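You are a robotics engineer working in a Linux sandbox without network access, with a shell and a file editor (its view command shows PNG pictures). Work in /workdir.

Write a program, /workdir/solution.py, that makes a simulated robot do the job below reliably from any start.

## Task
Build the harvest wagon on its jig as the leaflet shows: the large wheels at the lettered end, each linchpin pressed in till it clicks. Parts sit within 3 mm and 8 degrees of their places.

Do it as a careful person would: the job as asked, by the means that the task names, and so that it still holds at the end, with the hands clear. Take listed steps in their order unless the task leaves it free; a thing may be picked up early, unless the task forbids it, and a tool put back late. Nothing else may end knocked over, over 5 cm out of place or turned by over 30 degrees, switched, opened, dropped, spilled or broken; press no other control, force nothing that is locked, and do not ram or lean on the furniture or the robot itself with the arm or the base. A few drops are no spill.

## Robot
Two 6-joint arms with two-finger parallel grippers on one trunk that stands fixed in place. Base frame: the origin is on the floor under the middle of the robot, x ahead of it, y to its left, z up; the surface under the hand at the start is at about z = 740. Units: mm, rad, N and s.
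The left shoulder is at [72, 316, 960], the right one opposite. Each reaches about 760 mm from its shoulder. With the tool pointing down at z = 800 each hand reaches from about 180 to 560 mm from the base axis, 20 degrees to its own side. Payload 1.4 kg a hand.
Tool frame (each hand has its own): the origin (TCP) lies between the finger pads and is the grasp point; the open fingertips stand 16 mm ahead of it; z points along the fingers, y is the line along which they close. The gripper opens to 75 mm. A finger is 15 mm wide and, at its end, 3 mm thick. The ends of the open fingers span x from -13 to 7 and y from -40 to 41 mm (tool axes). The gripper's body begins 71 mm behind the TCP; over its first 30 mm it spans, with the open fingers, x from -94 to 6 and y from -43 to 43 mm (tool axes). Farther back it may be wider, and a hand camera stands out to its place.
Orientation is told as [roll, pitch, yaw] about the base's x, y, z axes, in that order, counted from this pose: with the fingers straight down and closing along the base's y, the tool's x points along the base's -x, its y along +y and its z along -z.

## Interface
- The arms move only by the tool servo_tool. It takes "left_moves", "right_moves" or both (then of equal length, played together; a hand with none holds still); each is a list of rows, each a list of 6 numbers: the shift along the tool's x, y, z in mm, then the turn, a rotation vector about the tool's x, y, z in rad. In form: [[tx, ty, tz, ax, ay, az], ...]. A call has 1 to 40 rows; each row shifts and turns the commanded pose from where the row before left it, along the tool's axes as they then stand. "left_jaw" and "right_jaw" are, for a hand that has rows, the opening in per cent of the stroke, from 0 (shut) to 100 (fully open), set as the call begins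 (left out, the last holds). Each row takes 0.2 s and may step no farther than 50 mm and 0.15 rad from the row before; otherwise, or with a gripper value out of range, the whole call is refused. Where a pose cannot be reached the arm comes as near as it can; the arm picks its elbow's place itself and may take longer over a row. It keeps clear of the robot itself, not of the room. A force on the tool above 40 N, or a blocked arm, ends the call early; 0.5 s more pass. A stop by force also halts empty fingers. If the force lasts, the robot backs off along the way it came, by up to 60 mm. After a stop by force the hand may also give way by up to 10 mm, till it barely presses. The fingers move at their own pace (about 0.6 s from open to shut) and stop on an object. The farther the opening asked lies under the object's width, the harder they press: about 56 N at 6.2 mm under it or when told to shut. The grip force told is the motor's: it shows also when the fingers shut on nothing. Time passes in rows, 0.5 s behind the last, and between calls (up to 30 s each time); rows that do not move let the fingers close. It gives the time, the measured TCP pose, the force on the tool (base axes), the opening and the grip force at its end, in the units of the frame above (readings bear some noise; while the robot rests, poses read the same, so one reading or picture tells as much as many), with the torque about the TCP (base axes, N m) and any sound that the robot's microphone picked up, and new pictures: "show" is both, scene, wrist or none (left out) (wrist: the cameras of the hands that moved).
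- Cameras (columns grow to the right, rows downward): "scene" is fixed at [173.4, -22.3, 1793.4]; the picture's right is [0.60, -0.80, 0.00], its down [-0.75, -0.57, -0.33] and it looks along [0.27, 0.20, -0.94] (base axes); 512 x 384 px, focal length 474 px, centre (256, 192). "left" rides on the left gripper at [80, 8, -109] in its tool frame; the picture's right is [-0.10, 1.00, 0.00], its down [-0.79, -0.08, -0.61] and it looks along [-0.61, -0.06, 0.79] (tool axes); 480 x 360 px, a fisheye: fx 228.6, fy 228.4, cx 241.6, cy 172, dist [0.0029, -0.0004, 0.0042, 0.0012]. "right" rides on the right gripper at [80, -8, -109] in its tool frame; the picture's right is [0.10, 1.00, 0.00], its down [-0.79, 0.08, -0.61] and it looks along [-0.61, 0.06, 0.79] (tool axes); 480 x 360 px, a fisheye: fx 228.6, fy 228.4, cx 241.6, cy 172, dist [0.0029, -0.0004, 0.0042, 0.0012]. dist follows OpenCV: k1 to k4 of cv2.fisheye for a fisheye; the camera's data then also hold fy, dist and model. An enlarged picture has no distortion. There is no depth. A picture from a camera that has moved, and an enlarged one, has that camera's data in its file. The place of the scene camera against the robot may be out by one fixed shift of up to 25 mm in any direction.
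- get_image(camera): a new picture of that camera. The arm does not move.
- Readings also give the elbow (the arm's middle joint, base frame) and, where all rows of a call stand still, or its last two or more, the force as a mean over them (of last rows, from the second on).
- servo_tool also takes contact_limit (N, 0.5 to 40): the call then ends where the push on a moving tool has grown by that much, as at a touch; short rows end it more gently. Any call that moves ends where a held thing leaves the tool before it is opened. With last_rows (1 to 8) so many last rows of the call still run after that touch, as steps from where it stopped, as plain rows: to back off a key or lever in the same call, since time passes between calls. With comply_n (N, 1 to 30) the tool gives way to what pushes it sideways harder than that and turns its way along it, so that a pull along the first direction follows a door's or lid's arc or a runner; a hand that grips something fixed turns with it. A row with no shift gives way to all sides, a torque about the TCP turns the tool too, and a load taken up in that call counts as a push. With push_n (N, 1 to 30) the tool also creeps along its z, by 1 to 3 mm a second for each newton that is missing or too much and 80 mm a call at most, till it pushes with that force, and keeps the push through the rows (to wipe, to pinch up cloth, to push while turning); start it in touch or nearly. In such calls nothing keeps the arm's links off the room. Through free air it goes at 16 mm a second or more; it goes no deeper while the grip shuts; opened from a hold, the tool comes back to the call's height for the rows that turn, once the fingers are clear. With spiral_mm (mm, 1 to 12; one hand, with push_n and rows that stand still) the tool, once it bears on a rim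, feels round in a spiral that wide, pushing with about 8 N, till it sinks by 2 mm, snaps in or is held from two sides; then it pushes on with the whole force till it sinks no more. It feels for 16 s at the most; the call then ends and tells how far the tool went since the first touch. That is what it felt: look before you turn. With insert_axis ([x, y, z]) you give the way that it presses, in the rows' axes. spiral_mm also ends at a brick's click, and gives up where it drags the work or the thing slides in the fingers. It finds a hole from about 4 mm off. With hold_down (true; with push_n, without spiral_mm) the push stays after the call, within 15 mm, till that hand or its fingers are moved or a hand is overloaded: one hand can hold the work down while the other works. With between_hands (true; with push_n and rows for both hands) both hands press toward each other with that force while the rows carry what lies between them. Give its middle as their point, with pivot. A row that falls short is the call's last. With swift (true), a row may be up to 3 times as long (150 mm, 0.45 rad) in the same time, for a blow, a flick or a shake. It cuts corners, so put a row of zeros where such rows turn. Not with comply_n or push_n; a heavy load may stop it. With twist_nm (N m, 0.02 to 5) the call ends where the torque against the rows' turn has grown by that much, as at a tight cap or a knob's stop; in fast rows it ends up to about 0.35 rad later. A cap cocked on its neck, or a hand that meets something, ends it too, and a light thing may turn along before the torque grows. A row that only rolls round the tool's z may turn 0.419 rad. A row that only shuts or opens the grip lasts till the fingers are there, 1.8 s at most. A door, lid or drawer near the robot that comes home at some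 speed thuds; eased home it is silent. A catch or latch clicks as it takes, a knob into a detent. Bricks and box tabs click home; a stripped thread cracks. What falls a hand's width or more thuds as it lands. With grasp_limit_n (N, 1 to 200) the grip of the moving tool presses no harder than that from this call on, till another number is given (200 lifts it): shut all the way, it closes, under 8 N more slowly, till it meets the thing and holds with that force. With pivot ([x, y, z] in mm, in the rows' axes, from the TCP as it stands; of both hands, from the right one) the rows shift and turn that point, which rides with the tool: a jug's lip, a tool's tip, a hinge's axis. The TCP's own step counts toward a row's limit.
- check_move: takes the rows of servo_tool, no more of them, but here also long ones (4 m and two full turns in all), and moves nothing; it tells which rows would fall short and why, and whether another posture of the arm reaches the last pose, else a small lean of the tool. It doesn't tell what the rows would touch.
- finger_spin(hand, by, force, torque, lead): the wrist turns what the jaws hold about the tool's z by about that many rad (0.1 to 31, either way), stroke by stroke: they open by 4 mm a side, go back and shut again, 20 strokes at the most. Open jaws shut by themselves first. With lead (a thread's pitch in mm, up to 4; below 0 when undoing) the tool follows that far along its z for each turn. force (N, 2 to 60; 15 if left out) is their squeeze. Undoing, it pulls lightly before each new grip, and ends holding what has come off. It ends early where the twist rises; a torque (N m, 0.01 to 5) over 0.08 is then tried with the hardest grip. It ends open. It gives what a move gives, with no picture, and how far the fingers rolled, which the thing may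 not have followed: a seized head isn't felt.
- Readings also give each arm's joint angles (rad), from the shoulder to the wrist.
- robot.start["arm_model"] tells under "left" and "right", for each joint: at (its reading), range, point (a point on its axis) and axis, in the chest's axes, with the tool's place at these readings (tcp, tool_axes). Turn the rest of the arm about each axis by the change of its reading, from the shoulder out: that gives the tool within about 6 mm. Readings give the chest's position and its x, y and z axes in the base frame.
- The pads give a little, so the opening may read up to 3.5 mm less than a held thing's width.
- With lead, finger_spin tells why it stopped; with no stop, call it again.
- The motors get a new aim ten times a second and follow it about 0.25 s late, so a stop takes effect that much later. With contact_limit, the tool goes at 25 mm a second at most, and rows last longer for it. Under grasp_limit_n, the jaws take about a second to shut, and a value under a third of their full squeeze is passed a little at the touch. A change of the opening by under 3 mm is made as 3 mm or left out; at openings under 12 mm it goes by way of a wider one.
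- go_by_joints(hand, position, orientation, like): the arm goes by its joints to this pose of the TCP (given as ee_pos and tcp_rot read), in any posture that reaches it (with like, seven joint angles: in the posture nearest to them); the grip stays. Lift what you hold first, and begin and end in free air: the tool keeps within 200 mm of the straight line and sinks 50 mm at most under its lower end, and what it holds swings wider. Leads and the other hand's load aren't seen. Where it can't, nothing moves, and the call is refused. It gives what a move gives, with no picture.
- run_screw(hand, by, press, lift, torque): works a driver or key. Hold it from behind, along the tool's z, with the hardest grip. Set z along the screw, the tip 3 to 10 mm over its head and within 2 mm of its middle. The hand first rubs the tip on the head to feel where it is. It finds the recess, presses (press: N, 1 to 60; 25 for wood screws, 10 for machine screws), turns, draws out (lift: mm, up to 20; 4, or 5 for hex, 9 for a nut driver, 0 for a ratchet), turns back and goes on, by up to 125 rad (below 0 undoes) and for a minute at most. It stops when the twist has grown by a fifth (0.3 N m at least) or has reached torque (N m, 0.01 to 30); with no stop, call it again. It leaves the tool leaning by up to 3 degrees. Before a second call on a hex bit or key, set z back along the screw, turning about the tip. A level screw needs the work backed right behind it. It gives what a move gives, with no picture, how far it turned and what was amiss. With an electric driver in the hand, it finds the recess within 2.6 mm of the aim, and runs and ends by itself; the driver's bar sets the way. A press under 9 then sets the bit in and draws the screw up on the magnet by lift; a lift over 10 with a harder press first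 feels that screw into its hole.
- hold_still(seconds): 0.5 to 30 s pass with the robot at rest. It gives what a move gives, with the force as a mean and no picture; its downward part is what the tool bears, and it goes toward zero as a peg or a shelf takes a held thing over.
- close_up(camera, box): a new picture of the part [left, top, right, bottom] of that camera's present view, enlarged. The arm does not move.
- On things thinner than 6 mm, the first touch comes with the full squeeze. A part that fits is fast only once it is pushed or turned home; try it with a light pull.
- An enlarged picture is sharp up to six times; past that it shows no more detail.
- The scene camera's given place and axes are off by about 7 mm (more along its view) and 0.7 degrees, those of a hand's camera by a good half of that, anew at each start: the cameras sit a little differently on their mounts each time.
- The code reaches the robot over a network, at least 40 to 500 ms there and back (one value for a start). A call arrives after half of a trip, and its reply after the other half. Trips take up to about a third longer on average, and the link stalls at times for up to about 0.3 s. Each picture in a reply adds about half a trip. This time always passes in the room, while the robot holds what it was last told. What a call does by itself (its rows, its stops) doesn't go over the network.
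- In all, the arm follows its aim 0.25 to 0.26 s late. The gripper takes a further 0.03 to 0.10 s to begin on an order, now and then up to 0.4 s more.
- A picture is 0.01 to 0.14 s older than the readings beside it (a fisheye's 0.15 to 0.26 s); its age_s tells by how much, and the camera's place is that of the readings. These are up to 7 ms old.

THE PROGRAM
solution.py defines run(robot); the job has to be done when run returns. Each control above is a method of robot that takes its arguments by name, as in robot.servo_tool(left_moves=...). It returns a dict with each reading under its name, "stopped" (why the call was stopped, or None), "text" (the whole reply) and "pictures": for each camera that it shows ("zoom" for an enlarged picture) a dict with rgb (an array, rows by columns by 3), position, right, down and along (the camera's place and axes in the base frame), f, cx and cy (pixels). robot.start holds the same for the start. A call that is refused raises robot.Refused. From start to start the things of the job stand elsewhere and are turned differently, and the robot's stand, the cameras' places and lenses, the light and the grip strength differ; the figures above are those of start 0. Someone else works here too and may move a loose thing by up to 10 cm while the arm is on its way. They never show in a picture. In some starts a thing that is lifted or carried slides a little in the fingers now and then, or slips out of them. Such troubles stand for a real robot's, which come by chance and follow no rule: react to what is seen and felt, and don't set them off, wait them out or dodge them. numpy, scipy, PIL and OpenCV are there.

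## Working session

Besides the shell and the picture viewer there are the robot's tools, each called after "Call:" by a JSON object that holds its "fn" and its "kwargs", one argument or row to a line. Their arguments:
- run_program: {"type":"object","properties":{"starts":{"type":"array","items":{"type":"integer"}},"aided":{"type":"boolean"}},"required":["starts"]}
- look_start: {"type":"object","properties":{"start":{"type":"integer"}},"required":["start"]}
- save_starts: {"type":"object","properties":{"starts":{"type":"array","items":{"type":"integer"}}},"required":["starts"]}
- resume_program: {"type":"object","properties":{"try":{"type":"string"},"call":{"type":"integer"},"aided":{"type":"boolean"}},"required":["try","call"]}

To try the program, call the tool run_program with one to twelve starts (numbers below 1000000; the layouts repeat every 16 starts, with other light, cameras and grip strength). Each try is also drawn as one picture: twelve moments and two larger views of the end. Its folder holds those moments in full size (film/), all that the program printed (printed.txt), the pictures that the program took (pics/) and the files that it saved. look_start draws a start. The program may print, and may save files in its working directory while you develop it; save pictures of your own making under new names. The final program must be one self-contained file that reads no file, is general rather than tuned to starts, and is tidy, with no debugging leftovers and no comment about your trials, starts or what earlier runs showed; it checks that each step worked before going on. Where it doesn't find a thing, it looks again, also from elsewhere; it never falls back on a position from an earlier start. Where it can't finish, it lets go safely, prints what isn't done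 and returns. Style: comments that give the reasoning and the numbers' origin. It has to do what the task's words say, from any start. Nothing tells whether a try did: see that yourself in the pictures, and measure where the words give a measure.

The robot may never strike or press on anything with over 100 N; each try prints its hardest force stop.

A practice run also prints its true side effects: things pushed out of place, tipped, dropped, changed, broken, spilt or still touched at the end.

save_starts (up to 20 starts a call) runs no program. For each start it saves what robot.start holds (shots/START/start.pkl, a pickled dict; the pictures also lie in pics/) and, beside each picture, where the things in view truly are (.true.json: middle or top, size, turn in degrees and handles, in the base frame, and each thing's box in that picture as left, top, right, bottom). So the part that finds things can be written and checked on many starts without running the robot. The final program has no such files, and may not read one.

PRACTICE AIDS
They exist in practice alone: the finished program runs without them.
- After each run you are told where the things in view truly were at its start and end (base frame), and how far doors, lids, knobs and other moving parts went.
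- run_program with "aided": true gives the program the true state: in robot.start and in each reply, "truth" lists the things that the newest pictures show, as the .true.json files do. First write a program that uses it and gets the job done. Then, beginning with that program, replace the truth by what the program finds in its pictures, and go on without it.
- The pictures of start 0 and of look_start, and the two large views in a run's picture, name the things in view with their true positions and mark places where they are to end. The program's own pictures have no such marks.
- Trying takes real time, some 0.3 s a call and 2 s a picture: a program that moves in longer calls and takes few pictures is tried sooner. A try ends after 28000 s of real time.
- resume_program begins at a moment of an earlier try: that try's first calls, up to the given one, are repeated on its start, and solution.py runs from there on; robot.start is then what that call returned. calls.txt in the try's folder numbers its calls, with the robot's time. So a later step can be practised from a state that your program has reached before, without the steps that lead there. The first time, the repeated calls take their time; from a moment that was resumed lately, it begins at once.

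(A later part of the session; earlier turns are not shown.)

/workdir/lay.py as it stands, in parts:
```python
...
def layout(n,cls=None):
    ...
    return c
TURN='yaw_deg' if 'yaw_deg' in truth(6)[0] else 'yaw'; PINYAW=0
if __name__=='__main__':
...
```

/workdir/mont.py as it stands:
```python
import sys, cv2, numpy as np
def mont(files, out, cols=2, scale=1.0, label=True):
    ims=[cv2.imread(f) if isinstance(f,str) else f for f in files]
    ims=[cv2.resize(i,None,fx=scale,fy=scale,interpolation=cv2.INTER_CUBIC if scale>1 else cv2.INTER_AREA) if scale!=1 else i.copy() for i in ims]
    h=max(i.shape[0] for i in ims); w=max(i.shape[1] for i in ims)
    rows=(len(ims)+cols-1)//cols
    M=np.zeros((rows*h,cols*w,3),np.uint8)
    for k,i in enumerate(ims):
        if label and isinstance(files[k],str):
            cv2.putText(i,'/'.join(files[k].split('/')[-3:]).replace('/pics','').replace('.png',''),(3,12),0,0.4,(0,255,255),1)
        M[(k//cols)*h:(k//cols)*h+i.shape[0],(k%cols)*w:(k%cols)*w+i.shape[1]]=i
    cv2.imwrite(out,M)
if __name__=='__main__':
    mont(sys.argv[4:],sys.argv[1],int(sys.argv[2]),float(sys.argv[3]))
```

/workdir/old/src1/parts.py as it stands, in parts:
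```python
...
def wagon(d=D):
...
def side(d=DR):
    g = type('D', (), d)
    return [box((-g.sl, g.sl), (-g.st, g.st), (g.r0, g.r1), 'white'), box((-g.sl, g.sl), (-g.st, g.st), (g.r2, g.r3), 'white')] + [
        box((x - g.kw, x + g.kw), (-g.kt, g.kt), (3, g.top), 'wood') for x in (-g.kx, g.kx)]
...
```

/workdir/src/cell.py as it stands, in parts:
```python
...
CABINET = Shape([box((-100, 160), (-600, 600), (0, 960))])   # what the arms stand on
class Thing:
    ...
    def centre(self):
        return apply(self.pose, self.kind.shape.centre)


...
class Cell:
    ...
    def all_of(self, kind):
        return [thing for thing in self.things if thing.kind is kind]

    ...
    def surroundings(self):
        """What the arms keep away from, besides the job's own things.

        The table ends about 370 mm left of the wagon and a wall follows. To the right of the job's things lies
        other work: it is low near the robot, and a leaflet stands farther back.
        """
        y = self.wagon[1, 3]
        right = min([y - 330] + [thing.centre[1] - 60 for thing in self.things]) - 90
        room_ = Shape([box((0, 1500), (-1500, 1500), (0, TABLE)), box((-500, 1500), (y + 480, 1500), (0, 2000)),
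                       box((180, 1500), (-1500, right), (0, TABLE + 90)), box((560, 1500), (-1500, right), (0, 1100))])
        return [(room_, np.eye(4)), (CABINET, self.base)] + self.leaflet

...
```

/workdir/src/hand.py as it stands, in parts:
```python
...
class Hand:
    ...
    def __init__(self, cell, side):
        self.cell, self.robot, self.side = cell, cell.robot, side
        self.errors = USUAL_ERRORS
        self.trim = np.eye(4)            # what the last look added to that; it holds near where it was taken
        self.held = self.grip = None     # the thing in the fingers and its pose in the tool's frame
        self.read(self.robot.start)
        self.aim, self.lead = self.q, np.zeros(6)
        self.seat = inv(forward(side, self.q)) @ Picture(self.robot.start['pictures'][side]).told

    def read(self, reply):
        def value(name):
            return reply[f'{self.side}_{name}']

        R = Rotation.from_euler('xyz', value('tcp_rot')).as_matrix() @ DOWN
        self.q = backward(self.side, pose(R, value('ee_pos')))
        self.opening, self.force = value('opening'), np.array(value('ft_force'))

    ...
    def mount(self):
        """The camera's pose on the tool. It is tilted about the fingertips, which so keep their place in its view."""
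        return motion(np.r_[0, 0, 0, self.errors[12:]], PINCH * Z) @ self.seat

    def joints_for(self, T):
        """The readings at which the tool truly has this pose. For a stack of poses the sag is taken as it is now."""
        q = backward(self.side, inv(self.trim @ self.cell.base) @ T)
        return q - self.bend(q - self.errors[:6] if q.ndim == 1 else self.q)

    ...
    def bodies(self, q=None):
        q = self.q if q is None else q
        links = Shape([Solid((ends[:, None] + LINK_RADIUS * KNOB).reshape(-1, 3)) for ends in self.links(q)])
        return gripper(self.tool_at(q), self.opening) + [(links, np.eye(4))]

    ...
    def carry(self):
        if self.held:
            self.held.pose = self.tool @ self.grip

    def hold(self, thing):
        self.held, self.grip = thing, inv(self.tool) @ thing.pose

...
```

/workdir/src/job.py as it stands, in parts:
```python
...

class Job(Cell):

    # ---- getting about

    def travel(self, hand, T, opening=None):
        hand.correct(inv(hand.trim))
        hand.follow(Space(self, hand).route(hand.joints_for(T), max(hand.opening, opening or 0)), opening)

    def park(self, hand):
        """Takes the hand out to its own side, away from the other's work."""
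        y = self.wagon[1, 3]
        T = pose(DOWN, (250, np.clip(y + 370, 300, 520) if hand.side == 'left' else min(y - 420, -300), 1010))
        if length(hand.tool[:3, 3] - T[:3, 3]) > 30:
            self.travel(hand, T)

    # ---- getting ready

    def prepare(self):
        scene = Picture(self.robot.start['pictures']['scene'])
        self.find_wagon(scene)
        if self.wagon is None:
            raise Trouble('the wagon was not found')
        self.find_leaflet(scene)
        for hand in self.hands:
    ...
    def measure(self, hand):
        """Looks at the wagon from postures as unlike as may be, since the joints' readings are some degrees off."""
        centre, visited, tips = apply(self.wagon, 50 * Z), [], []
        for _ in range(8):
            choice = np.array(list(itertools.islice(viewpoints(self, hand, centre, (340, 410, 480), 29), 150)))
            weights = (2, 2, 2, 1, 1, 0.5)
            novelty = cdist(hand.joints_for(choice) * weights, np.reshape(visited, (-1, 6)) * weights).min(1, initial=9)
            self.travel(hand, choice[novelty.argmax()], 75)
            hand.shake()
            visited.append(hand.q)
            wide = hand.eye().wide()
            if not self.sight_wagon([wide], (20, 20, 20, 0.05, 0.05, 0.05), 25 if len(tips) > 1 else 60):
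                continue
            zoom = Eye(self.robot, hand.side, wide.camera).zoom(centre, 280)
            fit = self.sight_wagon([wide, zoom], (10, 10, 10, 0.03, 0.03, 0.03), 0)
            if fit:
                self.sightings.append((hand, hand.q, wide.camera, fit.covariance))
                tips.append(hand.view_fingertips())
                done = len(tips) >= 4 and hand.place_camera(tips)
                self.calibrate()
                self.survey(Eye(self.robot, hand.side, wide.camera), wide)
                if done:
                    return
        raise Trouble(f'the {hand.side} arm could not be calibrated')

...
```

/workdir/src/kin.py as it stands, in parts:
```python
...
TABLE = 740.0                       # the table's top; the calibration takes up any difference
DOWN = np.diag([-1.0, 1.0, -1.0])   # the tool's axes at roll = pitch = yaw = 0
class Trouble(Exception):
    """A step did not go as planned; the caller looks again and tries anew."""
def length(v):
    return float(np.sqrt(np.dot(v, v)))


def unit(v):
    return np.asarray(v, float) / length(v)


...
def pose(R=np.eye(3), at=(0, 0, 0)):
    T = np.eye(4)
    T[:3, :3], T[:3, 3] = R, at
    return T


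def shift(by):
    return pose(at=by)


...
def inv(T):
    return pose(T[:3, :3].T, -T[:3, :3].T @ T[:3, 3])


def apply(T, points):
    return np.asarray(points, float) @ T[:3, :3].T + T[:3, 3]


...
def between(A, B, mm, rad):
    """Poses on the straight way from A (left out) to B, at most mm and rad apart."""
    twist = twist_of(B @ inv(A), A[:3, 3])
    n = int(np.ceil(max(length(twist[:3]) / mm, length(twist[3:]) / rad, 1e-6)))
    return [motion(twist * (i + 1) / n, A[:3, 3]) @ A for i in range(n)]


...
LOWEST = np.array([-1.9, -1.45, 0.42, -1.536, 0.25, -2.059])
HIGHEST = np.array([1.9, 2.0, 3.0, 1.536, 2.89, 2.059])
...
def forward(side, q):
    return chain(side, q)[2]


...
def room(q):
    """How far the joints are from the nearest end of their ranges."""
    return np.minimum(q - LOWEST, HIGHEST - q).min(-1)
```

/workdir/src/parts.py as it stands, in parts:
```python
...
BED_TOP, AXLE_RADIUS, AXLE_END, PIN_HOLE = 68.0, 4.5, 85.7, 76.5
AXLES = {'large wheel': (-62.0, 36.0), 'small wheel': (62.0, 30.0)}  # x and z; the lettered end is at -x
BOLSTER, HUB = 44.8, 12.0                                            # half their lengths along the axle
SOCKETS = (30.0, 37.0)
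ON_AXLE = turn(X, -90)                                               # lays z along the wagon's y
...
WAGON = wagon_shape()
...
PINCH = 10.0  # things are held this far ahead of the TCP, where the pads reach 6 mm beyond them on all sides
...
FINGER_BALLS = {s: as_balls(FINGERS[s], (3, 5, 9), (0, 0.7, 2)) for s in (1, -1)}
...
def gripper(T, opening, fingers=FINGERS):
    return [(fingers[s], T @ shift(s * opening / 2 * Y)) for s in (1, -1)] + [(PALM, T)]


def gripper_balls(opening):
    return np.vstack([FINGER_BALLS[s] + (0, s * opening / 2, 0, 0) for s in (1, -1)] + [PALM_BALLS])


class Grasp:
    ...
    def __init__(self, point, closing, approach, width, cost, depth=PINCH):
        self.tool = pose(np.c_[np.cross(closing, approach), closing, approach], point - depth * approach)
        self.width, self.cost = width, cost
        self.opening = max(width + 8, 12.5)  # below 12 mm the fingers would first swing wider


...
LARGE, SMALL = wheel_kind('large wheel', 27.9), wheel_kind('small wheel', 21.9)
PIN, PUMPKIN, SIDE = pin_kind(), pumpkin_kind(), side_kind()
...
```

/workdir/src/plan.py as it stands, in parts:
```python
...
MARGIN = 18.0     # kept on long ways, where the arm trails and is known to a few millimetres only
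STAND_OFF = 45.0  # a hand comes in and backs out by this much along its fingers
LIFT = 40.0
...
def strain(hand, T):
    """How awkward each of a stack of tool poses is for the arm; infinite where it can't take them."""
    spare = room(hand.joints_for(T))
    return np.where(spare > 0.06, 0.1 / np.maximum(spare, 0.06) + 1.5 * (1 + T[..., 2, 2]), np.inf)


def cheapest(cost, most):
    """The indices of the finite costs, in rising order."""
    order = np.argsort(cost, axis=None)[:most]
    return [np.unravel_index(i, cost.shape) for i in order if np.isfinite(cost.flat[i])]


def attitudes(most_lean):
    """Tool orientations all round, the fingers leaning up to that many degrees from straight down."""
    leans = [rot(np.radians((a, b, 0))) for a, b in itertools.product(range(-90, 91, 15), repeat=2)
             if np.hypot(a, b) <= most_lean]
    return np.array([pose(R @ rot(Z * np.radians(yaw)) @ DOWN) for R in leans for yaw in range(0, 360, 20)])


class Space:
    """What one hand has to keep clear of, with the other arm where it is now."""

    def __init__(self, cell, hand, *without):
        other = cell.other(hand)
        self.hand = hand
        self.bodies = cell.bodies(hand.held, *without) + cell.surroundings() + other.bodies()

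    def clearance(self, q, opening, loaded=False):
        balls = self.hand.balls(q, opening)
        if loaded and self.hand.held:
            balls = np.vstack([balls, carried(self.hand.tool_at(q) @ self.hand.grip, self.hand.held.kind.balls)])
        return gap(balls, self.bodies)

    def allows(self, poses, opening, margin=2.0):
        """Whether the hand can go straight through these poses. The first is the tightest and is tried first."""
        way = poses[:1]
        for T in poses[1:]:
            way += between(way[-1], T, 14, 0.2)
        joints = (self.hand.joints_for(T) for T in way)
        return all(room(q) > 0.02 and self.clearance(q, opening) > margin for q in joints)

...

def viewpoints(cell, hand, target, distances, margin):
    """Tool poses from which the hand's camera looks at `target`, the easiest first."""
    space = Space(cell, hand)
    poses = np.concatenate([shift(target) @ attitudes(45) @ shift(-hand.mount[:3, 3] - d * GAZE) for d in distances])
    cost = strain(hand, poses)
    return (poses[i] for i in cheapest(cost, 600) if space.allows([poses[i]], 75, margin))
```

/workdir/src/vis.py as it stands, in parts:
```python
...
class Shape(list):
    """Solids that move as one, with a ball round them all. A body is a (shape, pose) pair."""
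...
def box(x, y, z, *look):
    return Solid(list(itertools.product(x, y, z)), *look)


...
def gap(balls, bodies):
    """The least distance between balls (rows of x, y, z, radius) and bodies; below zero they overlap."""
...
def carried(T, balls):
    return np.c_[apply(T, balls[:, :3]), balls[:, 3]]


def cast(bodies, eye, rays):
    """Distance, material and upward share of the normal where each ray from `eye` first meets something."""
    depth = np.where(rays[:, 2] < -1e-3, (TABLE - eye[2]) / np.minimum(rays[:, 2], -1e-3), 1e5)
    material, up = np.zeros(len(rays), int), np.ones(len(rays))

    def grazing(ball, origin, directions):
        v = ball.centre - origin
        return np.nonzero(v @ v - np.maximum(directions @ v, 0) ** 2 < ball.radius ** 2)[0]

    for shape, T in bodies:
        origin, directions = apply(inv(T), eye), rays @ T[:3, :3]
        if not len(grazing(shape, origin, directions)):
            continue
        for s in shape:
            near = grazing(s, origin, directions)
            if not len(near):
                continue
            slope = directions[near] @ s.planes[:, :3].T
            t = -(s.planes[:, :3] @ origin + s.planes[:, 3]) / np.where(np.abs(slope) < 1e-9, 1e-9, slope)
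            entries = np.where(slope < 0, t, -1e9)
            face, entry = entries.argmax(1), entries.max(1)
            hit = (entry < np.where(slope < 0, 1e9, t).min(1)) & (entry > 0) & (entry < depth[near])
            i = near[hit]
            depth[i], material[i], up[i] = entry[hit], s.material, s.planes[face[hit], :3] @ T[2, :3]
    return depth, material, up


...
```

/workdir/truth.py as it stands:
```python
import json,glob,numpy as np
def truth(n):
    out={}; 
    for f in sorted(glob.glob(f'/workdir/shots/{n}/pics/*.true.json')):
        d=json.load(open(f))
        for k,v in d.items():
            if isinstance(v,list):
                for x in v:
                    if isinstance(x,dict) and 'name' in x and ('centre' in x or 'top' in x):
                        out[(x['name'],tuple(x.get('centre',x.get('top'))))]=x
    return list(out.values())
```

```bash
cd /workdir; sed -i 's/PINYAW=0/PINYAW=180/' lay.py; python3 - <<'E'
s=open('src/plan.py').read()
a=s.index('class Space:'); b=s.index('    def clearance')
s=s[:a]+'''def parking(hand):
    """A tool pose out to the hand's own side, away from the other's work."""
    y = hand.cell.wagon[1, 3]
    return pose(DOWN, (250, np.clip(y + 370, 300, 520) if hand.side == 'left' else min(y - 420, -300), 1010))


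def backed(T):
    return T @ shift(-STAND_OFF * Z)


def lifted(T):
    return shift(LIFT * Z) @ T


class Space:
    """What one hand has to keep clear of. The other arm is taken as it stands, or with the tool pose given."""

    def __init__(self, hand, other_at=None):
        cell, other = hand.cell, hand.cell.other(hand)
        self.hand = hand
        self.bodies = (cell.bodies(hand.held) + cell.surroundings()
                       + other.bodies(None if other_at is None else other.joints_for(other_at)))

'''+s[b:]
s=s.replace('''def viewpoints(cell, hand, target, distances, margin):
    """Tool poses from which the hand's camera looks at `target`, the easiest first."""
    space = Space(cell, hand)''','''def viewpoints(hand, target, distances, margin):
    """Tool poses from which the hand's camera looks at `target`, the easiest first."""
    space = Space(hand)''')
s+='''

class Place:
    """Where a part is to end, in the world: it goes in along `way` and is `depth` mm in when it is home."""

    def __init__(self, name, kind, T, way, depth):
        self.name, self.kind, self.pose, self.way, self.depth = name, kind, T, way, depth
        self.thing = None

    def short_of(self, T, mm):
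        return shift(-mm * self.way) @ T

    def lane(self, T):
        """From the tool's pose at home back to the mouth, to where the hand arrives."""
        mouth = self.short_of(T, self.depth + 5)
        return [T, mouth, shift(25 * Z) @ mouth]


class Plan:
    """The ways to bring a part to its place: straight from where it lies, or passed from hand to hand.

    A lying pin has to be turned upright, and one arm may reach a part while only the other reaches its place.
    """
    HANDOVER = 1.5   # what one counts for, on the scale of strain()

    def __init__(self, cell, place):
        self.cell, self.place, self.kind = cell, place, place.kind
        grasps = self.kind.grasps
        self.tools = np.array([grasp.tool for grasp in grasps])
        self.spaces = {hand: Space(hand, parking(cell.other(hand))) for hand in cell.hands}
        own = np.array([grasp.cost for grasp in grasps])
        self.finish = {hand: own + [self.placing(hand, grasp.tool, grasp.opening)[0] for grasp in grasps]
                       for hand in cell.hands}
        # Two hands can hold a part at once if they take it far enough apart, or round a wide part.
        points, widths = apply(self.tools, PINCH * Z), np.array([grasp.width for grasp in grasps])
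        step = own[:, None] + np.where((cdist(points, points) > 15) | (widths > 30) | (widths > 30)[:, None],
                                       self.HANDOVER, np.inf)
        self.onward = dict(self.finish)   # the cost of all that follows on a grasp
        for _ in range(2):
            self.onward = {hand: np.minimum(self.finish[hand], (step + self.onward[cell.other(hand)]).min(1))
                           for hand in cell.hands}

    def placing(self, hand, tool, opening):
        """The cost and the tool's pose at home, for a tool that has this pose in the part's frame."""
        poses = self.place.pose @ self.kind.alike @ tool
        cost = np.maximum(strain(hand, poses), strain(hand, self.place.short_of(poses, self.place.depth)))
        space = self.spaces[hand]
        for i in cheapest(cost, 96):
            if space.allows([poses[i], backed(poses[i])], opening) and space.allows(self.place.lane(poses[i]), opening):
                return cost[i], poses[i]
        return np.inf, None

    def picking(self, things):
        """The hand, the thing, the grasp and the tool's pose in the thing's frame."""
        tools = self.kind.alike[:, None] @ self.tools
        hands = self.cell.hands
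        cost = np.array([[strain(hand, thing.pose @ tools) + self.onward[hand] for thing in things] for hand in hands])
        for h, t, i, g in cheapest(cost, 4000):
            T, grasp, space = things[t].pose @ tools[i, g], self.kind.grasps[g], self.spaces[hands[h]]
            if space.allows([T, backed(T)], grasp.opening) and space.allows([T, lifted(T)], grasp.opening):
                return hands[h], things[t], grasp, tools[i, g]
        raise Trouble(f'no {self.kind.name} can be reached')

    def meeting(self, giver):
        """The giver's pose, and the taker's grasp and pose in the thing's frame, for passing the thing on."""
        taker = self.cell.other(giver)
        tools = self.kind.alike[::2 if self.kind.round else 1, None] @ self.tools
        relative = giver.grip @ tools
        giving = gripper(np.eye(4), giver.grasp.opening)

        @functools.cache
        def fits(i, g):
            """The fingers pass each other, coming and going, and the taker's camera sees what it is to take."""
            T, balls = relative[i, g], gripper_balls(self.kind.grasps[g].opening)
            eye = apply(T, taker.mount[:3, 3])
            sight = apply(T, PINCH * Z) - eye
            return (all(gap(carried(M, balls), giving) > 3 for mm in (0, 10, 25, STAND_OFF)
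                        for M in (T @ shift(-mm * Z), shift(mm * Z) @ T))
                    and cast(giving, eye, unit(sight)[None], floor=-1e4)[0][0] > length(sight) + 10)

        x = self.cell.wagon[0, 3]
        for spot in ((max(x - 130, 370), 0, 880), (max(x - 130, 370), 0, 940), (max(x - 60, 420), 0, 980)):
            poses = shift(spot) @ attitudes(75) @ shift(-PINCH * Z)
            poses = poses[np.isfinite(strain(giver, poses))]
            cost = (strain(giver, poses)[:, None, None] + strain(taker, poses[:, None, None] @ relative)
                    + self.onward[taker])
            for i, g in cheapest(cost.min(0), 2000):
                for k, in cheapest(cost[:, i, g], 12) if fits(i, g) else ():
                    if self.can_meet(giver, poses[k], poses[k] @ relative[i, g], self.kind.grasps[g].opening):
                        return poses[k], self.kind.grasps[g], tools[i, g]
        raise Trouble(f'the hands find no way to pass the {self.kind.name}')

    def can_meet(self, giver, G, T, opening):
        taker = self.cell.other(giver)
        # The robot guards its hands against each other by its readings, so they have to be apart there as well.
        as_read = [forward(hand.side, hand.joints_for(P)) for hand, P in ((giver, G), (taker, T))]
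        balls, giving = gripper_balls(opening), gripper(as_read[0], giver.grasp.opening)
        if any(gap(carried(M, balls), giving) < 3 for mm in (0, 10, 25)
               for M in (as_read[1] @ shift(-mm * Z), shift(mm * as_read[0][:3, 2]) @ as_read[1])):
            return False
        return (Space(taker, G).allows([T, backed(T)], opening)
                and Space(giver, T).allows([G, backed(G)], giver.grasp.opening)
                and Space(giver, parking(taker)).clearance(giver.joints_for(G), giver.opening, True) > MARGIN)
'''
open('src/plan.py','w').write(s)
s=open('src/vis.py').read()
s=s.replace("def cast(bodies, eye, rays):","def cast(bodies, eye, rays, floor=TABLE):").replace("(TABLE - eye[2]) / np.minimum","(floor - eye[2]) / np.minimum")
open('src/vis.py','w').write(s)
s=open('src/kin.py').read()
s=s.replace("""    return np.asarray(points, float) @ T[:3, :3].T + T[:3, 3]""","""    \"\"\"Points by one pose, or one point by a stack of poses.\"\"\"
    return np.asarray(points, float) @ np.swapaxes(T[..., :3, :3], -1, -2) + T[..., :3, 3]""")
open('src/kin.py','w').write(s)
s=open('src/hand.py').read()
s=s.replace("""        self.held = self.grip = None     # the thing in the fingers and its pose in the tool's frame""","""        self.held = self.grip = None     # the thing in the fingers and its pose in the tool's frame
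        self.grasp = None""")
s=s.replace("""    def hold(self, thing):
        self.held, self.grip = thing, inv(self.tool) @ thing.pose""","""    def hold(self, thing, grasp):
        self.held, self.grasp, self.grip = thing, grasp, inv(self.tool) @ thing.pose""")
open('src/hand.py','w').write(s)
s=open('src/cell.py').read()
s=s.replace("box((0, 1500), (-1500, 1500), (0, TABLE))","box((0, 1500), (-1500, 1500), (0, TABLE - 2))")
s=s.replace("other work: it is low near the robot, and a leaflet stands farther back.","other work: it is low near the robot, and a leaflet stands farther back. Fingertips may brush the table.")
open('src/cell.py','w').write(s)
s=open('src/job.py').read()
s=s.replace("Space(self, hand)","Space(hand)").replace("viewpoints(self, hand,","viewpoints(hand,")
a=s.index('    def park('); b=s.index('    # ---- getting ready')
s=s[:a]+'''    def park(self, hand):
        if length(hand.tool[:3, 3] - parking(hand)[:3, 3]) > 30:
            self.travel(hand, parking(hand))

'''+s[b:]
s=s.replace('''class Job(Cell):
''','''def places(wagon):
    """The leaflet's steps, in order."""
    steps, sides = [], (('left', 1), ('right', -1))
    for kind, end in ((LARGE, 'rear'), (SMALL, 'front')):
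        x, z = AXLES[kind.name]
        steps += [(f'{end} {side} wheel', kind, shift((x, s * WHEEL_HOME, z)) @ ON_AXLE, -s * Y,
                   AXLE_END + HUB - WHEEL_HOME) for side, s in sides]
        steps += [(f'{end} {side} linchpin', PIN, shift((x, s * PIN_HOLE, z + AXLE_RADIUS)), -Z, 13) for side, s in sides]
    steps.append(('pumpkin', PUMPKIN, shift(BED_TOP * Z), -Z, 14.5))
    steps += [(f'{side} stake side', SIDE, shift((0, s * SOCKETS[1], BED_TOP - 13.4)), -Z, 13.4) for side, s in sides]
    return [Place(name, kind, wagon @ T, wagon[:3, :3] @ way, depth) for name, kind, T, way, depth in steps]


class Job(Cell):
''')
open('src/job.py','w').write(s)
s=open('src/parts.py').read()
s=s.replace("SOCKETS = (30.0, 37.0)","WHEEL_HOME = 57.5                                                    # the middle of the hub's play on the axle\nSOCKETS = (30.0, 37.0)")
open('src/parts.py','w').write(s)
E
cat > t3.py <<'E'
from lay import *
def lean_of(T): return round(np.degrees(np.arccos(-T[2,2])))
def gname(k,g): return f'w{g.width:.0f}c{g.cost:.1f}'
def setq(h,T): h.q=h.joints_for(T); h.carry()
for n in map(int,sys.argv[1:]):
    c=layout(n); t0=time.time(); out=[]
    for h in c.hands: setq(h,parking(h))
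    for pl in places(c.wagon):
        free=[t for t in c.all_of(pl.kind) if not t.mounted]
        if not free: continue
        s=''.join(w[0] for w in pl.name.split())+':'
        try:
            P=Plan(c,pl); h,th,g,tool=P.picking(free); T=th.pose@tool; setq(h,T); h.opening=g.width; h.hold(th,g); s+=f'{h.side[0].upper()}{lean_of(T)}w{g.width:.0f}'
            for k in range(4):
                cost,T=P.placing(h,inv(h.grip),h.grasp.opening); gi=pl.kind.grasps.index(h.grasp)
                if cost+h.grasp.cost<=P.onward[h][gi]+.5: break
                G,g,tool=P.meeting(h); setq(h,G); o=c.other(h); setq(o,th.pose@tool); o.opening=g.width; o.hold(th,g); h.held=None; s+=f'>({lean_of(G)},{lean_of(o.tool)})'; setq(h,parking(h)); h=o
            s+=f'={lean_of(T)}'; setq(h,T)
        except Trouble as e: s+='FAIL '+str(e)[:12]; th=free[0]
        for h in c.hands: h.held=None; setq(h,parking(h))
        th.pose=pl.pose; th.mounted=True; out.append(s)
    print(n,' '.join(out),round(time.time()-t0),flush=True)
E
(python3 t3.py 0 1 2 3 4 5 6 7 > v/o1.txt 2>&1 &  python3 t3.py 8 9 10 11 12 13 14 15 > v/o2.txt 2>&1; wait); cat v/o1.txt v/o2.txt
```

```text
0 rlw:L7w56=0 rrw:L7w56=7 rll:L0w11=0 rrl:R0w3>(47,44)=0 flw:L8w44=22 frw:FAIL no small whe fll:L15w11>(47,25)>(47,32)=15 frl:L0w11>(30,40)>(54,51)=30 p:R40w54=40 lss:L10w9=10 rss:L10w9=10 19
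Traceback (most recent call last):
  File "/workdir/t3.py", line 18, in <module>
    s+=f'={lean_of(T)}'; setq(h,T)
           ~~~~~~~^^^
  File "/workdir/t3.py", line 2, in lean_of
    def lean_of(T): return round(np.degrees(np.arccos(-T[2,2])))
                                                       ~^^^^^
TypeError: 'NoneType' object is not subscriptable
Traceback (most recent call last):
  File "/workdir/t3.py", line 18, in <module>
    s+=f'={lean_of(T)}'; setq(h,T)
           ~~~~~~~^^^
  File "/workdir/t3.py", line 2, in lean_of
    def lean_of(T): return round(np.degrees(np.arccos(-T[2,2])))
                                                       ~^^^^^
TypeError: 'NoneType' object is not subscriptable
```

```bash
cd /workdir; cat > t4.py <<'E'
from lay import *
def setq(h,T): h.q=h.joints_for(T); h.carry()
for n in map(int,sys.argv[1:]):
    c=layout(n)
    for h in c.hands: setq(h,parking(h))
    for pl in places(c.wagon):
        P=Plan(c,pl); s=f'{n} {pl.name:22s}'
        for h in c.hands:
            f=P.finish[h]; ok=np.isfinite(f)
            s+=f' {h.side[0]} {ok.sum():2d}/{len(f)} {f.min():.2f}'
        print(s)
        th=[t for t in c.all_of(pl.kind) if not t.mounted]
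        if th: th[0].pose=pl.pose; th[0].mounted=True
E
python3 t4.py 0 1 14; python3 - <<'E'
from dev import *
for k in (LARGE,SMALL,PIN,PUMPKIN,SIDE): print(k.name,[(round(g.width),round(np.degrees(np.arctan2(g.tool[2,2],-g.tool[0,2]))),round(g.cost,1)) for g in k.grasps][:60])
E
```

```text
0 rear left wheel        l 10/35 0.24 r  0/35 inf
0 rear right wheel       l  3/35 0.13 r  2/35 0.90
0 rear left linchpin     l  8/31 0.14 r  0/31 inf
0 rear right linchpin    l  4/31 0.16 r  5/31 0.62
0 front left wheel       l  4/33 0.35 r  0/33 inf
0 front right wheel      l  0/33 inf r  0/33 inf
0 front left linchpin    l  7/31 0.22 r  0/31 inf
0 front right linchpin   l  2/31 0.67 r  1/31 1.22
0 pumpkin                l 13/15 0.21 r  4/15 1.06
0 left stake side        l 20/57 0.89 r  1/57 3.64
0 right stake side       l 18/57 0.90 r  6/57 1.78
1 rear left wheel        l 11/35 0.18 r  0/35 inf
1 rear right wheel       l  1/35 0.36 r  0/35 inf
1 rear left linchpin     l  8/31 0.13 r  0/31 inf
1 rear right linchpin    l  5/31 0.14 r  2/31 0.69
1 front left wheel       l  3/33 0.30 r  0/33 inf
1 front right wheel      l  1/33 0.23 r  0/33 inf
1 front left linchpin    l  7/31 0.22 r  0/31 inf
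1 front right linchpin   l  4/31 0.33 r  0/31 inf
1 pumpkin                l 13/15 0.20 r  3/15 1.33
1 left stake side        l 20/57 0.88 r  0/57 inf
1 right stake side       l 20/57 0.89 r  3/57 2.25
14 rear left wheel        l  5/35 0.24 r  0/35 inf
14 rear right wheel       l  6/35 0.18 r  6/35 0.95
14 rear left linchpin     l  6/31 0.20 r  0/31 inf
14 rear right linchpin    l  4/31 0.36 r  2/31 1.01
14 front left wheel       l  6/33 0.34 r  0/33 inf
14 front right wheel      l  0/33 inf r  0/33 inf
14 front left linchpin    l  1/31 1.10 r  0/31 inf
14 front right linchpin   l  0/31 inf r  0/31 inf
14 pumpkin                l 11/15 0.53 r  2/15 1.64
14 left stake side        l 14/57 1.06 r  0/57 inf
14 right stake side       l 13/57 1.13 r  2/57 2.34
large wheel [(56, -90, 1.5), (56, -90, 1.5), (56, -75, 1.2), (56, -75, 1.2), (56, -60, 1.0), (56, -60, 1.0), (56, -45, 0.8), (56, -45, 0.8), (56, -30, 0.5), (56, -30, 0.5), (56, -15, 0.2), (56, -15, 0.2), (56, 0, 0.0), (56, 0, 0.0), (56, 15, 0.2), (56, 15, 0.2), (56, 30, 0.5), (56, 30, 0.5), (56, 45, 0.8), (56, 45, 0.8), (56, 60, 1.0), (56, 60, 1.0), (56, 75, 1.2), (56, 75, 1.2), (56, 90, 1.5), (56, 90, 1.5), (9, 0, 3.5), (9, 0, 3.2), (9, 0, 3.0), (9, 0, 2.8), (9, 0, 2.5), (9, 0, 2.8), (9, 0, 3.0), (9, 0, 3.2), (9, 0, 3.5)]
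small wheel [(44, -90, 1.5), (44, -90, 1.5), (44, -75, 1.2), (44, -75, 1.2), (44, -60, 1.0), (44, -60, 1.0), (44, -45, 0.8), (44, -45, 0.8), (44, -30, 0.5), (44, -30, 0.5), (44, -15, 0.2), (44, -15, 0.2), (44, 0, 0.0), (44, 0, 0.0), (44, 15, 0.2), (44, 15, 0.2), (44, 30, 0.5), (44, 30, 0.5), (44, 45, 0.8), (44, 45, 0.8), (44, 60, 1.0), (44, 60, 1.0), (44, 75, 1.2), (44, 75, 1.2), (44, 90, 1.5), (44, 90, 1.5), (9, 0, 3.0), (9, 0, 2.8), (9, 0, 2.5), (9, 0, 2.8), (9, 0, 3.0), (9, 0, 3.2), (9, 0, 3.5)]
linchpin [(11, 150, 1.2), (11, 165, 1.1), (11, -180, 0.9), (11, -165, 0.8), (11, -150, 0.6), (11, -135, 0.5), (11, -120, 0.3), (11, -105, 0.1), (11, -90, 0.0), (11, -75, 0.1), (11, -60, 0.3), (11, -45, 0.5), (11, -30, 0.6), (11, -15, 0.8), (11, 0, 0.9), (11, 15, 1.1), (11, 30, 1.2), (3, -15, 1), (3, 0, 1), (3, 15, 1), (3, 30, 1), (3, 45, 1), (3, 60, 1), (3, 75, 1), (3, 90, 1), (3, 105, 1), (3, 120, 1), (3, 135, 1), (3, 150, 1), (3, 165, 1), (3, 180, 1)]
pumpkin [(54, -160, 0.8), (54, -150, 0.7), (54, -140, 0.6), (54, -130, 0.4), (54, -120, 0.3), (54, -110, 0.2), (54, -100, 0.1), (54, -90, 0.0), (54, -80, 0.1), (54, -70, 0.2), (54, -60, 0.3), (54, -50, 0.4), (54, -40, 0.6), (54, -30, 0.7), (54, -20, 0.8)]
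stake side [(9, -150, 0.7), (9, -140, 0.6), (9, -130, 0.4), (9, -120, 0.3), (9, -110, 0.2), (9, -100, 0.1), (9, -90, 0.0), (9, -80, 0.1), (9, -70, 0.2), (9, -60, 0.3), (9, -50, 0.4), (9, -40, 0.6), (9, -150, 1.3), (9, -140, 1.2), (9, -130, 1.0), (9, -120, 0.9), (9, -110, 0.8), (9, -100, 0.7), (9, -90, 0.6), (9, -80, 0.7), (9, -70, 0.8), (9, -60, 0.9), (9, -150, 1.3), (9, -140, 1.2), (9, -130, 1.0), (9, -120, 0.9), (9, -110, 0.8), (9, -100, 0.7), (9, -90, 0.6), (9, -80, 0.7), (9, -70, 0.8), (9, -60, 0.9), (9, -50, 1.0), (9, -40, 1.2), (9, -30, 1.3), (9, -150, 2.5), (9, -140, 2.4), (9, -130, 2.2), (9, -120, 2.1), (9, -110, 2.0), (9, -100, 1.9), (9, -90, 1.8), (9, -80, 1.9), (9, -70, 2.0), (9, -60, 2.1), (9, -140, 2.4), (9, -130, 2.2), (9, -120, 2.1), (9, -110, 2.0), (9, -100, 1.9), (9, -90, 1.8), (9, -80, 1.9), (9, -70, 2.0), (9, -60, 2.1), (9, -50, 2.2), (9, -40, 2.4), (9, -30, 2.5)]
```

```bash
cd /workdir; python3 - <<'E'
s=open('src/plan.py').read()
s=s.replace('''    def __init__(self, hand, other_at=None):''','''    def __init__(self, hand, other_at=None, without=None):''').replace("cell.bodies(hand.held) +","cell.bodies(hand.held, without) +")
s=s.replace('''    def __init__(self, cell, place):
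        self.cell, self.place, self.kind = cell, place, place.kind''','''    def __init__(self, cell, thing, place):
        self.cell, self.thing, self.place, self.kind = cell, thing, place, place.kind''')
s=s.replace("Space(hand, parking(cell.other(hand))) for","Space(hand, parking(cell.other(hand)), thing) for")
s=s.replace("self.placing(hand, grasp.tool, grasp.opening)[0]","self.placing(hand, grasp.tool, grasp.release)[0]")
a=s.index('    def picking'); b=s.index('    def meeting')
s=s[:a]+'''    def picking(self):
        """The hand, the grasp and the tool's pose in the thing's frame."""
        tools, hands = self.kind.alike[:, None] @ self.tools, self.cell.hands
        cost = np.array([strain(hand, self.thing.pose @ tools) + self.onward[hand] for hand in hands])
        for h, i, g in cheapest(cost, 3000):
            T, grasp, space = self.thing.pose @ tools[i, g], self.kind.grasps[g], self.spaces[hands[h]]
            if space.allows([T, backed(T)], grasp.opening) and space.allows([T, lifted(T)], grasp.opening):
                return hands[h], grasp, tools[i, g]
        raise Trouble(f'the {self.kind.name} cannot be brought to its place')

'''+s[b:]
s=s.replace("giver.grasp.opening","giver.grasp.release")
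s=s.replace("Space(taker, G).allows","Space(taker, G, self.thing).allows")
open('src/plan.py','w').write(s)
s=open('src/parts.py').read()
s=s.replace("""        self.opening = max(width + 8, 12.5)  # below 12 mm the fingers would first swing wider""","""        # The openings for coming in and for letting go; below 12 mm the fingers would first swing wider.
        self.opening, self.release = max(width + 8, 12.5), max(width + 4, 12.5)""")
open('src/parts.py','w').write(s)
s=open('t3.py').read()
s=s.replace("P=Plan(c,pl); h,th,g,tool=P.picking(free);","th=min(free,key=lambda t:length(t.centre-pl.pose[:3,3])); P=Plan(c,th,pl); h,g,tool=P.picking();").replace("h.grasp.opening","h.grasp.release").replace("; th=free[0]","")
s=s.replace("            s+=f'={lean_of(T)}'","            if T is None: raise Trouble('loop')\n            s+=f'={lean_of(T)}'")
open('t3.py','w').write(s)
E
cat > t3.sh <<'E'
(python3 t3.py 0 1 2 3 4 5 6 7 > v/o1.txt 2>&1 &  python3 t3.py 8 9 10 11 12 13 14 15 > v/o2.txt 2>&1; wait); cat v/o1.txt v/o2.txt
E
sh t3.sh
```

```text
0 rlw:L7w56=0 rrw:L7w56=7 rll:L15w11>(47,25)>(47,32)=15 rrl:R0w3>(47,44)=0 flw:L8w44=22 frw:R30w44>(62,49)>(47,48)>(34,45)>(47,48)FAIL loop fll:L0w11>(30,40)>(54,51)=30 frl:L0w11>(30,49)>(62,39)=30 p:R40w54=40 lss:L20w9=20 rss:L10w9=10 28
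1 rlw:L0w56=0 rrw:L7w56=7 rll:L0w11>(75,87)>(62,43)=30 rrl:L0w11>(30,40)>(62,43)=30 flw:L30w9>(34,42)>(67,64)>(47,45)>(62,49)FAIL loop frw:L8w44=22 fll:L15w11>(47,25)>(47,32)=15 frl:R0w3>(47,32)=15 p:L40w54=40 lss:L20w9=20 rss:L10w9=10 37
2 rlw:L7w56=0 rrw:L7w56=7 rll:FAIL the linchpin rrl:FAIL the linchpin flw:L8w44=23 frw:L8w44=22 fll:L15w11>(47,25)>(47,32)=15 frl:FAIL the linchpin p:L20w54=20 lss:L10w9=10 rss:L0w9=0 19
3 rlw:L0w56=0 rrw:L7w56=7 rll:L15w11>(47,25)>(47,32)=15 rrl:FAIL the linchpin flw:L8w44=23 frw:L8w44=22 fll:L0w11=0 frl:L0w3>(34,39)=45 p:L20w54=20 lss:L10w9=10 rss:L10w9=10 15
4 rlw:L7w56=0 rrw:L7w56=0 rll:L0w11>(30,40)>(45,61)=30 rrl:L0w3>(34,39)=45 flw:L30w9>(34,42)>(67,64)>(47,45)>(62,49)FAIL loop frw:L8w44=22 fll:L0w11=0 frl:R0w3>(75,87)>(34,36)>(47,32)=15 p:L20w54=20 lss:L20w9=20 rss:L10w9=10 27
5 rlw:L0w56=0 rrw:L15w56=7 rll:L0w11>(30,40)>(62,43)=30 rrl:R0w3>(47,44)=0 flw:L0w44=22 frw:R38w9>(60,73)=23 fll:L15w11>(30,45)>(54,53)=30 frl:FAIL the linchpin p:FAIL the pumpkin  lss:L10w9=10 rss:L30w9=30 15
6 rlw:R15w56=15 rrw:R15w56=21 rll:FAIL the linchpin rrl:FAIL the linchpin flw:L45w44=45 frw:R15w44=17 fll:FAIL the linchpin frl:FAIL the linchpin p:R0w54=0 lss:L10w9=10 rss:R10w9=10 19
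7 rlw:L7w56=0 rrw:L7w56=7 rll:L0w11=0 rrl:FAIL the linchpin flw:L8w44=22 frw:L8w44=22 fll:L15w11>(47,25)>(47,32)=15 frl:L15w11>(47,25)>(47,32)=15 p:L40w54=40 lss:L10w9=10 rss:L10w9=10 15
8 rlw:L0w56=0 rrw:L7w56=7 rll:FAIL the linchpin rrl:L0w3>(62,89)=60 flw:L8w44=22 frw:L17w44>(34,41)>(42,49)=27 fll:FAIL the linchpin p:FAIL the pumpkin  lss:L10w9=10 rss:L20w9=20 19
9 rlw:L0w56=22 rrw:L15w56=15 rll:L15w11>(47,25)>(47,32)=15 rrl:R0w3>(75,87)>(34,36)>(47,44)=0 flw:L8w44=23 frw:FAIL the small wh fll:L0w11>(75,87)>(54,51)=30 frl:R0w11>(75,87)>(54,51)=30 p:R30w54=30 lss:L10w9=10 rss:R20w9=20 32
10 rlw:L0w56=7 rrw:L7w56=7 rll:FAIL the linchpin rrl:FAIL the linchpin flw:L8w44=23 frw:L8w44=22 fll:R0w3>(75,87)=45 frl:L0w3>(75,87)=45 p:R30w54=30 lss:L10w9=10 rss:L10w9=10 19
11 rlw:L0w56=0 rrw:L15w56=7 rll:L0w11=0 rrl:L0w11=0 flw:L0w44=23 frw:R17w44>(34,41)>(47,48)>(47,29)>(47,48)FAIL loop fll:L15w11>(30,45)>(54,53)=30 frl:FAIL the linchpin p:FAIL the pumpkin  lss:L10w9=10 rss:L20w9=20 17
12 rlw:L30w56=37 rrw:R17w56=27 rll:FAIL the linchpin rrl:R0w11>(75,87)>(62,43)=30 flw:L17w44=17 frw:R17w44=17 fll:L15w11>(47,25)>(47,32)=15 frl:FAIL the linchpin p:R0w54=0 lss:L10w9=10 rss:R10w9=10 19
13 rlw:L7w56=22 rrw:L15w56=7 rll:L15w11=15 rrl:L0w3>(47,35)=15 flw:L45w44=45 frw:R0w44>(54,29)>(62,58)=45 fll:L15w11FAIL the hands fi frl:FAIL the linchpin p:R30w54=30 lss:L10w9=10 rss:R10w9=10 19
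14 rlw:L0w56=0 rrw:R47w56=47 rll:L0w11>(45,94)>(47,58)=30 rrl:L0w3>(34,40)=45 flw:L8w44=23 frw:FAIL the small wh fll:L15w11>(30,45)>(47,59)=30 p:L20w54=20 lss:L20w9=20 rss:L50w9=50 12
15 rlw:L0w56=0 rrw:L7w56=7 rll:FAIL the linchpin rrl:FAIL the linchpin flw:L8w44=22 frw:L8w44=22 fll:FAIL the linchpin frl:FAIL the linchpin p:L30w54=30 lss:L0w9=0 rss:L10w9=10 18
```

```bash
cd /workdir; cat >> lay.py <<'E'
def setq(h,T): h.q=h.joints_for(T); h.carry()
def bname(c,b):
    for t in c.things:
        if t.kind.shape is b[0] and np.allclose(t.pose,b[1]): return t.kind.name
    if b[0] is WAGON: return 'wagon'
    if b[0] is CABINET: return 'cabinet'
    if c.leaflet and b[0] is c.leaflet[0][0]: return 'leaflet'
    return 'room' if len(b[0])==4 and b[0].radius>900 else 'arm'
def why(c,space,poses,opening):
    way=poses[:1]
    for T in poses[1:]: way+=between(way[-1],T,14,.2)
    h=space.hand; nf=2*len(FINGER_BALLS[1])
    for n,T in enumerate(way):
        q=h.joints_for(T)
        if room(q)<=.02: return f'joint{np.argmin(np.minimum(q-LOWEST,HIGHEST-q))+1}@{min(n,1)}'
        B=h.balls(q,opening)
        for b in space.bodies:
            for nm,part in (('finger',B[:nf]),('palm',B[nf:-11]),('link',B[-11:])):
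                if gap(part,[b])<=2:
                    k=[i for i,s in enumerate(b[0]) if gap(part,[(Shape([s]),b[1])])<=2]
                    return f'{nm}-{bname(c,b)}{k[:1]}@{min(n,1)}'
    return None
E
cat > t5.py <<'E'
from lay import *
from collections import Counter
kind=globals()[sys.argv[1]]
for n in map(int,sys.argv[2:]):
    c=layout(n)
    for h in c.hands: setq(h,parking(h))
    for th in c.all_of(kind):
        tools=kind.alike[:,None]@np.array([g.tool for g in kind.grasps]); s=f'{n} {th.centre[:2].round()}'
        for h in c.hands:
            cost=strain(h,th.pose@tools); sp=Space(h,None,th); C=Counter()
            for i,g in cheapest(cost,300):
                T=th.pose@tools[i,g]; o=kind.grasps[g].opening
                C[why(c,sp,[T,backed(T)],o) or why(c,sp,[T,lifted(T)],o) or f'ok{kind.grasps[g].width:.0f}']+=1
            s+=f' {h.side[0].upper()} {dict(C.most_common(6))}'
        print(s)
E
python3 t5.py PIN 2 6; python3 t5.py PUMPKIN 5 8 11
```

```text
2 [312. 238.] L {'finger-pin block[0]@0': 87, 'link-large wheel[0]@0': 31, 'finger-wagon[0]@0': 27, 'finger-wagon[9]@0': 9, 'palm-rack[0]@0': 8, 'link-stake side[0]@0': 8} R {'finger-pin block[0]@0': 47, 'finger-linchpin[0]@0': 38, 'palm-linchpin[0]@0': 33, 'link-large wheel[0]@0': 27, 'finger-wagon[0]@0': 15, 'link-rack[0]@0': 3}
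2 [231. 244.] L {'finger-room[0]@0': 129, 'finger-pin block[0]@0': 74, 'link-large wheel[0]@0': 30, 'finger-linchpin[0]@0': 23, 'link-rack[0]@0': 22, 'link-large wheel[1]@0': 6} R {'finger-room[0]@0': 46, 'finger-linchpin[0]@0': 20, 'palm-linchpin[0]@0': 18, 'link-large wheel[0]@0': 14, 'finger-pin block[0]@0': 7}
2 [210. 164.] L {'finger-room[0]@0': 115, 'finger-pin block[0]@0': 43, 'palm-linchpin[0]@0': 38, 'palm-large wheel[0]@0': 17, 'palm-wagon[0]@0': 10, 'link-large wheel[0]@0': 10} R {'finger-room[0]@0': 138, 'palm-large wheel[0]@0': 36, 'palm-wagon[0]@0': 23, 'finger-pin block[0]@0': 12, 'finger-linchpin[0]@0': 7, 'palm-rack[0]@0': 5}
2 [245. 108.] L {'finger-room[0]@0': 161, 'finger-pin block[0]@0': 35, 'palm-large wheel[0]@0': 23, 'palm-wagon[0]@0': 10, 'finger-large wheel[0]@0': 7, 'finger-wagon[0]@0': 5} R {'finger-room[0]@0': 161, 'palm-large wheel[0]@0': 40, 'finger-large wheel[0]@0': 11, 'palm-wagon[0]@0': 4, 'finger-wagon[0]@0': 4, 'palm-cabinet[0]@0': 2}
6 [230. 120.] L {'finger-room[0]@0': 154, 'finger-stake side[0]@0': 31, 'finger-large wheel[0]@0': 30, 'palm-large wheel[0]@0': 22, 'finger-linchpin[1]@0': 17, 'finger-stake side[1]@0': 11} R {'finger-room[0]@0': 65, 'finger-large wheel[0]@0': 36, 'finger-linchpin[0]@0': 12, 'palm-large wheel[0]@0': 5, 'finger-linchpin[1]@0': 5, 'palm-cabinet[0]@0': 2}
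6 [231.  79.] L {'finger-room[0]@0': 97, 'finger-large wheel[0]@0': 32, 'palm-large wheel[0]@0': 18, 'finger-pin block[0]@0': 17, 'palm-stake side[0]@0': 6, 'palm-pin block[0]@0': 4} R {'finger-room[0]@0': 138, 'finger-pin block[0]@0': 68, 'palm-wagon[0]@0': 14, 'palm-large wheel[0]@0': 11, 'finger-cabinet[0]@0': 4, 'palm-pin block[0]@0': 3}
6 [216. -92.] L {'finger-room[0]@0': 91, 'finger-pin block[0]@0': 40, 'palm-pin block[0]@0': 4, 'palm-cabinet[0]@0': 2, 'link-large wheel[0]@0': 2, 'palm-wagon[0]@0': 1} R {'finger-room[0]@0': 170, 'palm-large wheel[0]@0': 82, 'finger-pin block[0]@0': 29, 'finger-cabinet[0]@0': 4, 'link-large wheel[0]@0': 3, 'palm-cabinet[0]@0': 2}
6 [ 246. -161.] L {'finger-room[0]@0': 87, 'finger-pin block[0]@0': 76, 'finger-linchpin[0]@0': 33, 'palm-wagon[0]@0': 23, 'palm-cabinet[0]@0': 4, 'palm-linchpin[1]@0': 2} R {'finger-large wheel[0]@0': 61, 'finger-room[0]@0': 60, 'finger-pin block[0]@0': 35, 'finger-linchpin[0]@0': 22, 'palm-stake side[0]@0': 12, 'palm-large wheel[0]@0': 10}
5 [728.  71.] L {'palm-wagon[0]@0': 11, 'palm-small wheel[0]@0': 2, 'palm-wagon[15]@0': 1, 'palm-small wheel[3]@0': 1, 'palm-rack[0]@0': 1} R {}
8 [729.  36.] L {'palm-rack[0]@0': 5, 'palm-stake side[0]@0': 3, 'palm-small wheel[0]@0': 3} R {}
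11 [695.  20.] L {'palm-wagon[0]@0': 6, 'palm-wagon[15]@0': 5, 'palm-room[0]@0': 5, 'palm-rack[0]@0': 3, 'palm-small wheel[0]@0': 1} R {'palm-small wheel[0]@0': 8, 'palm-rack[0]@0': 5, 'palm-room[0]@0': 2}
```

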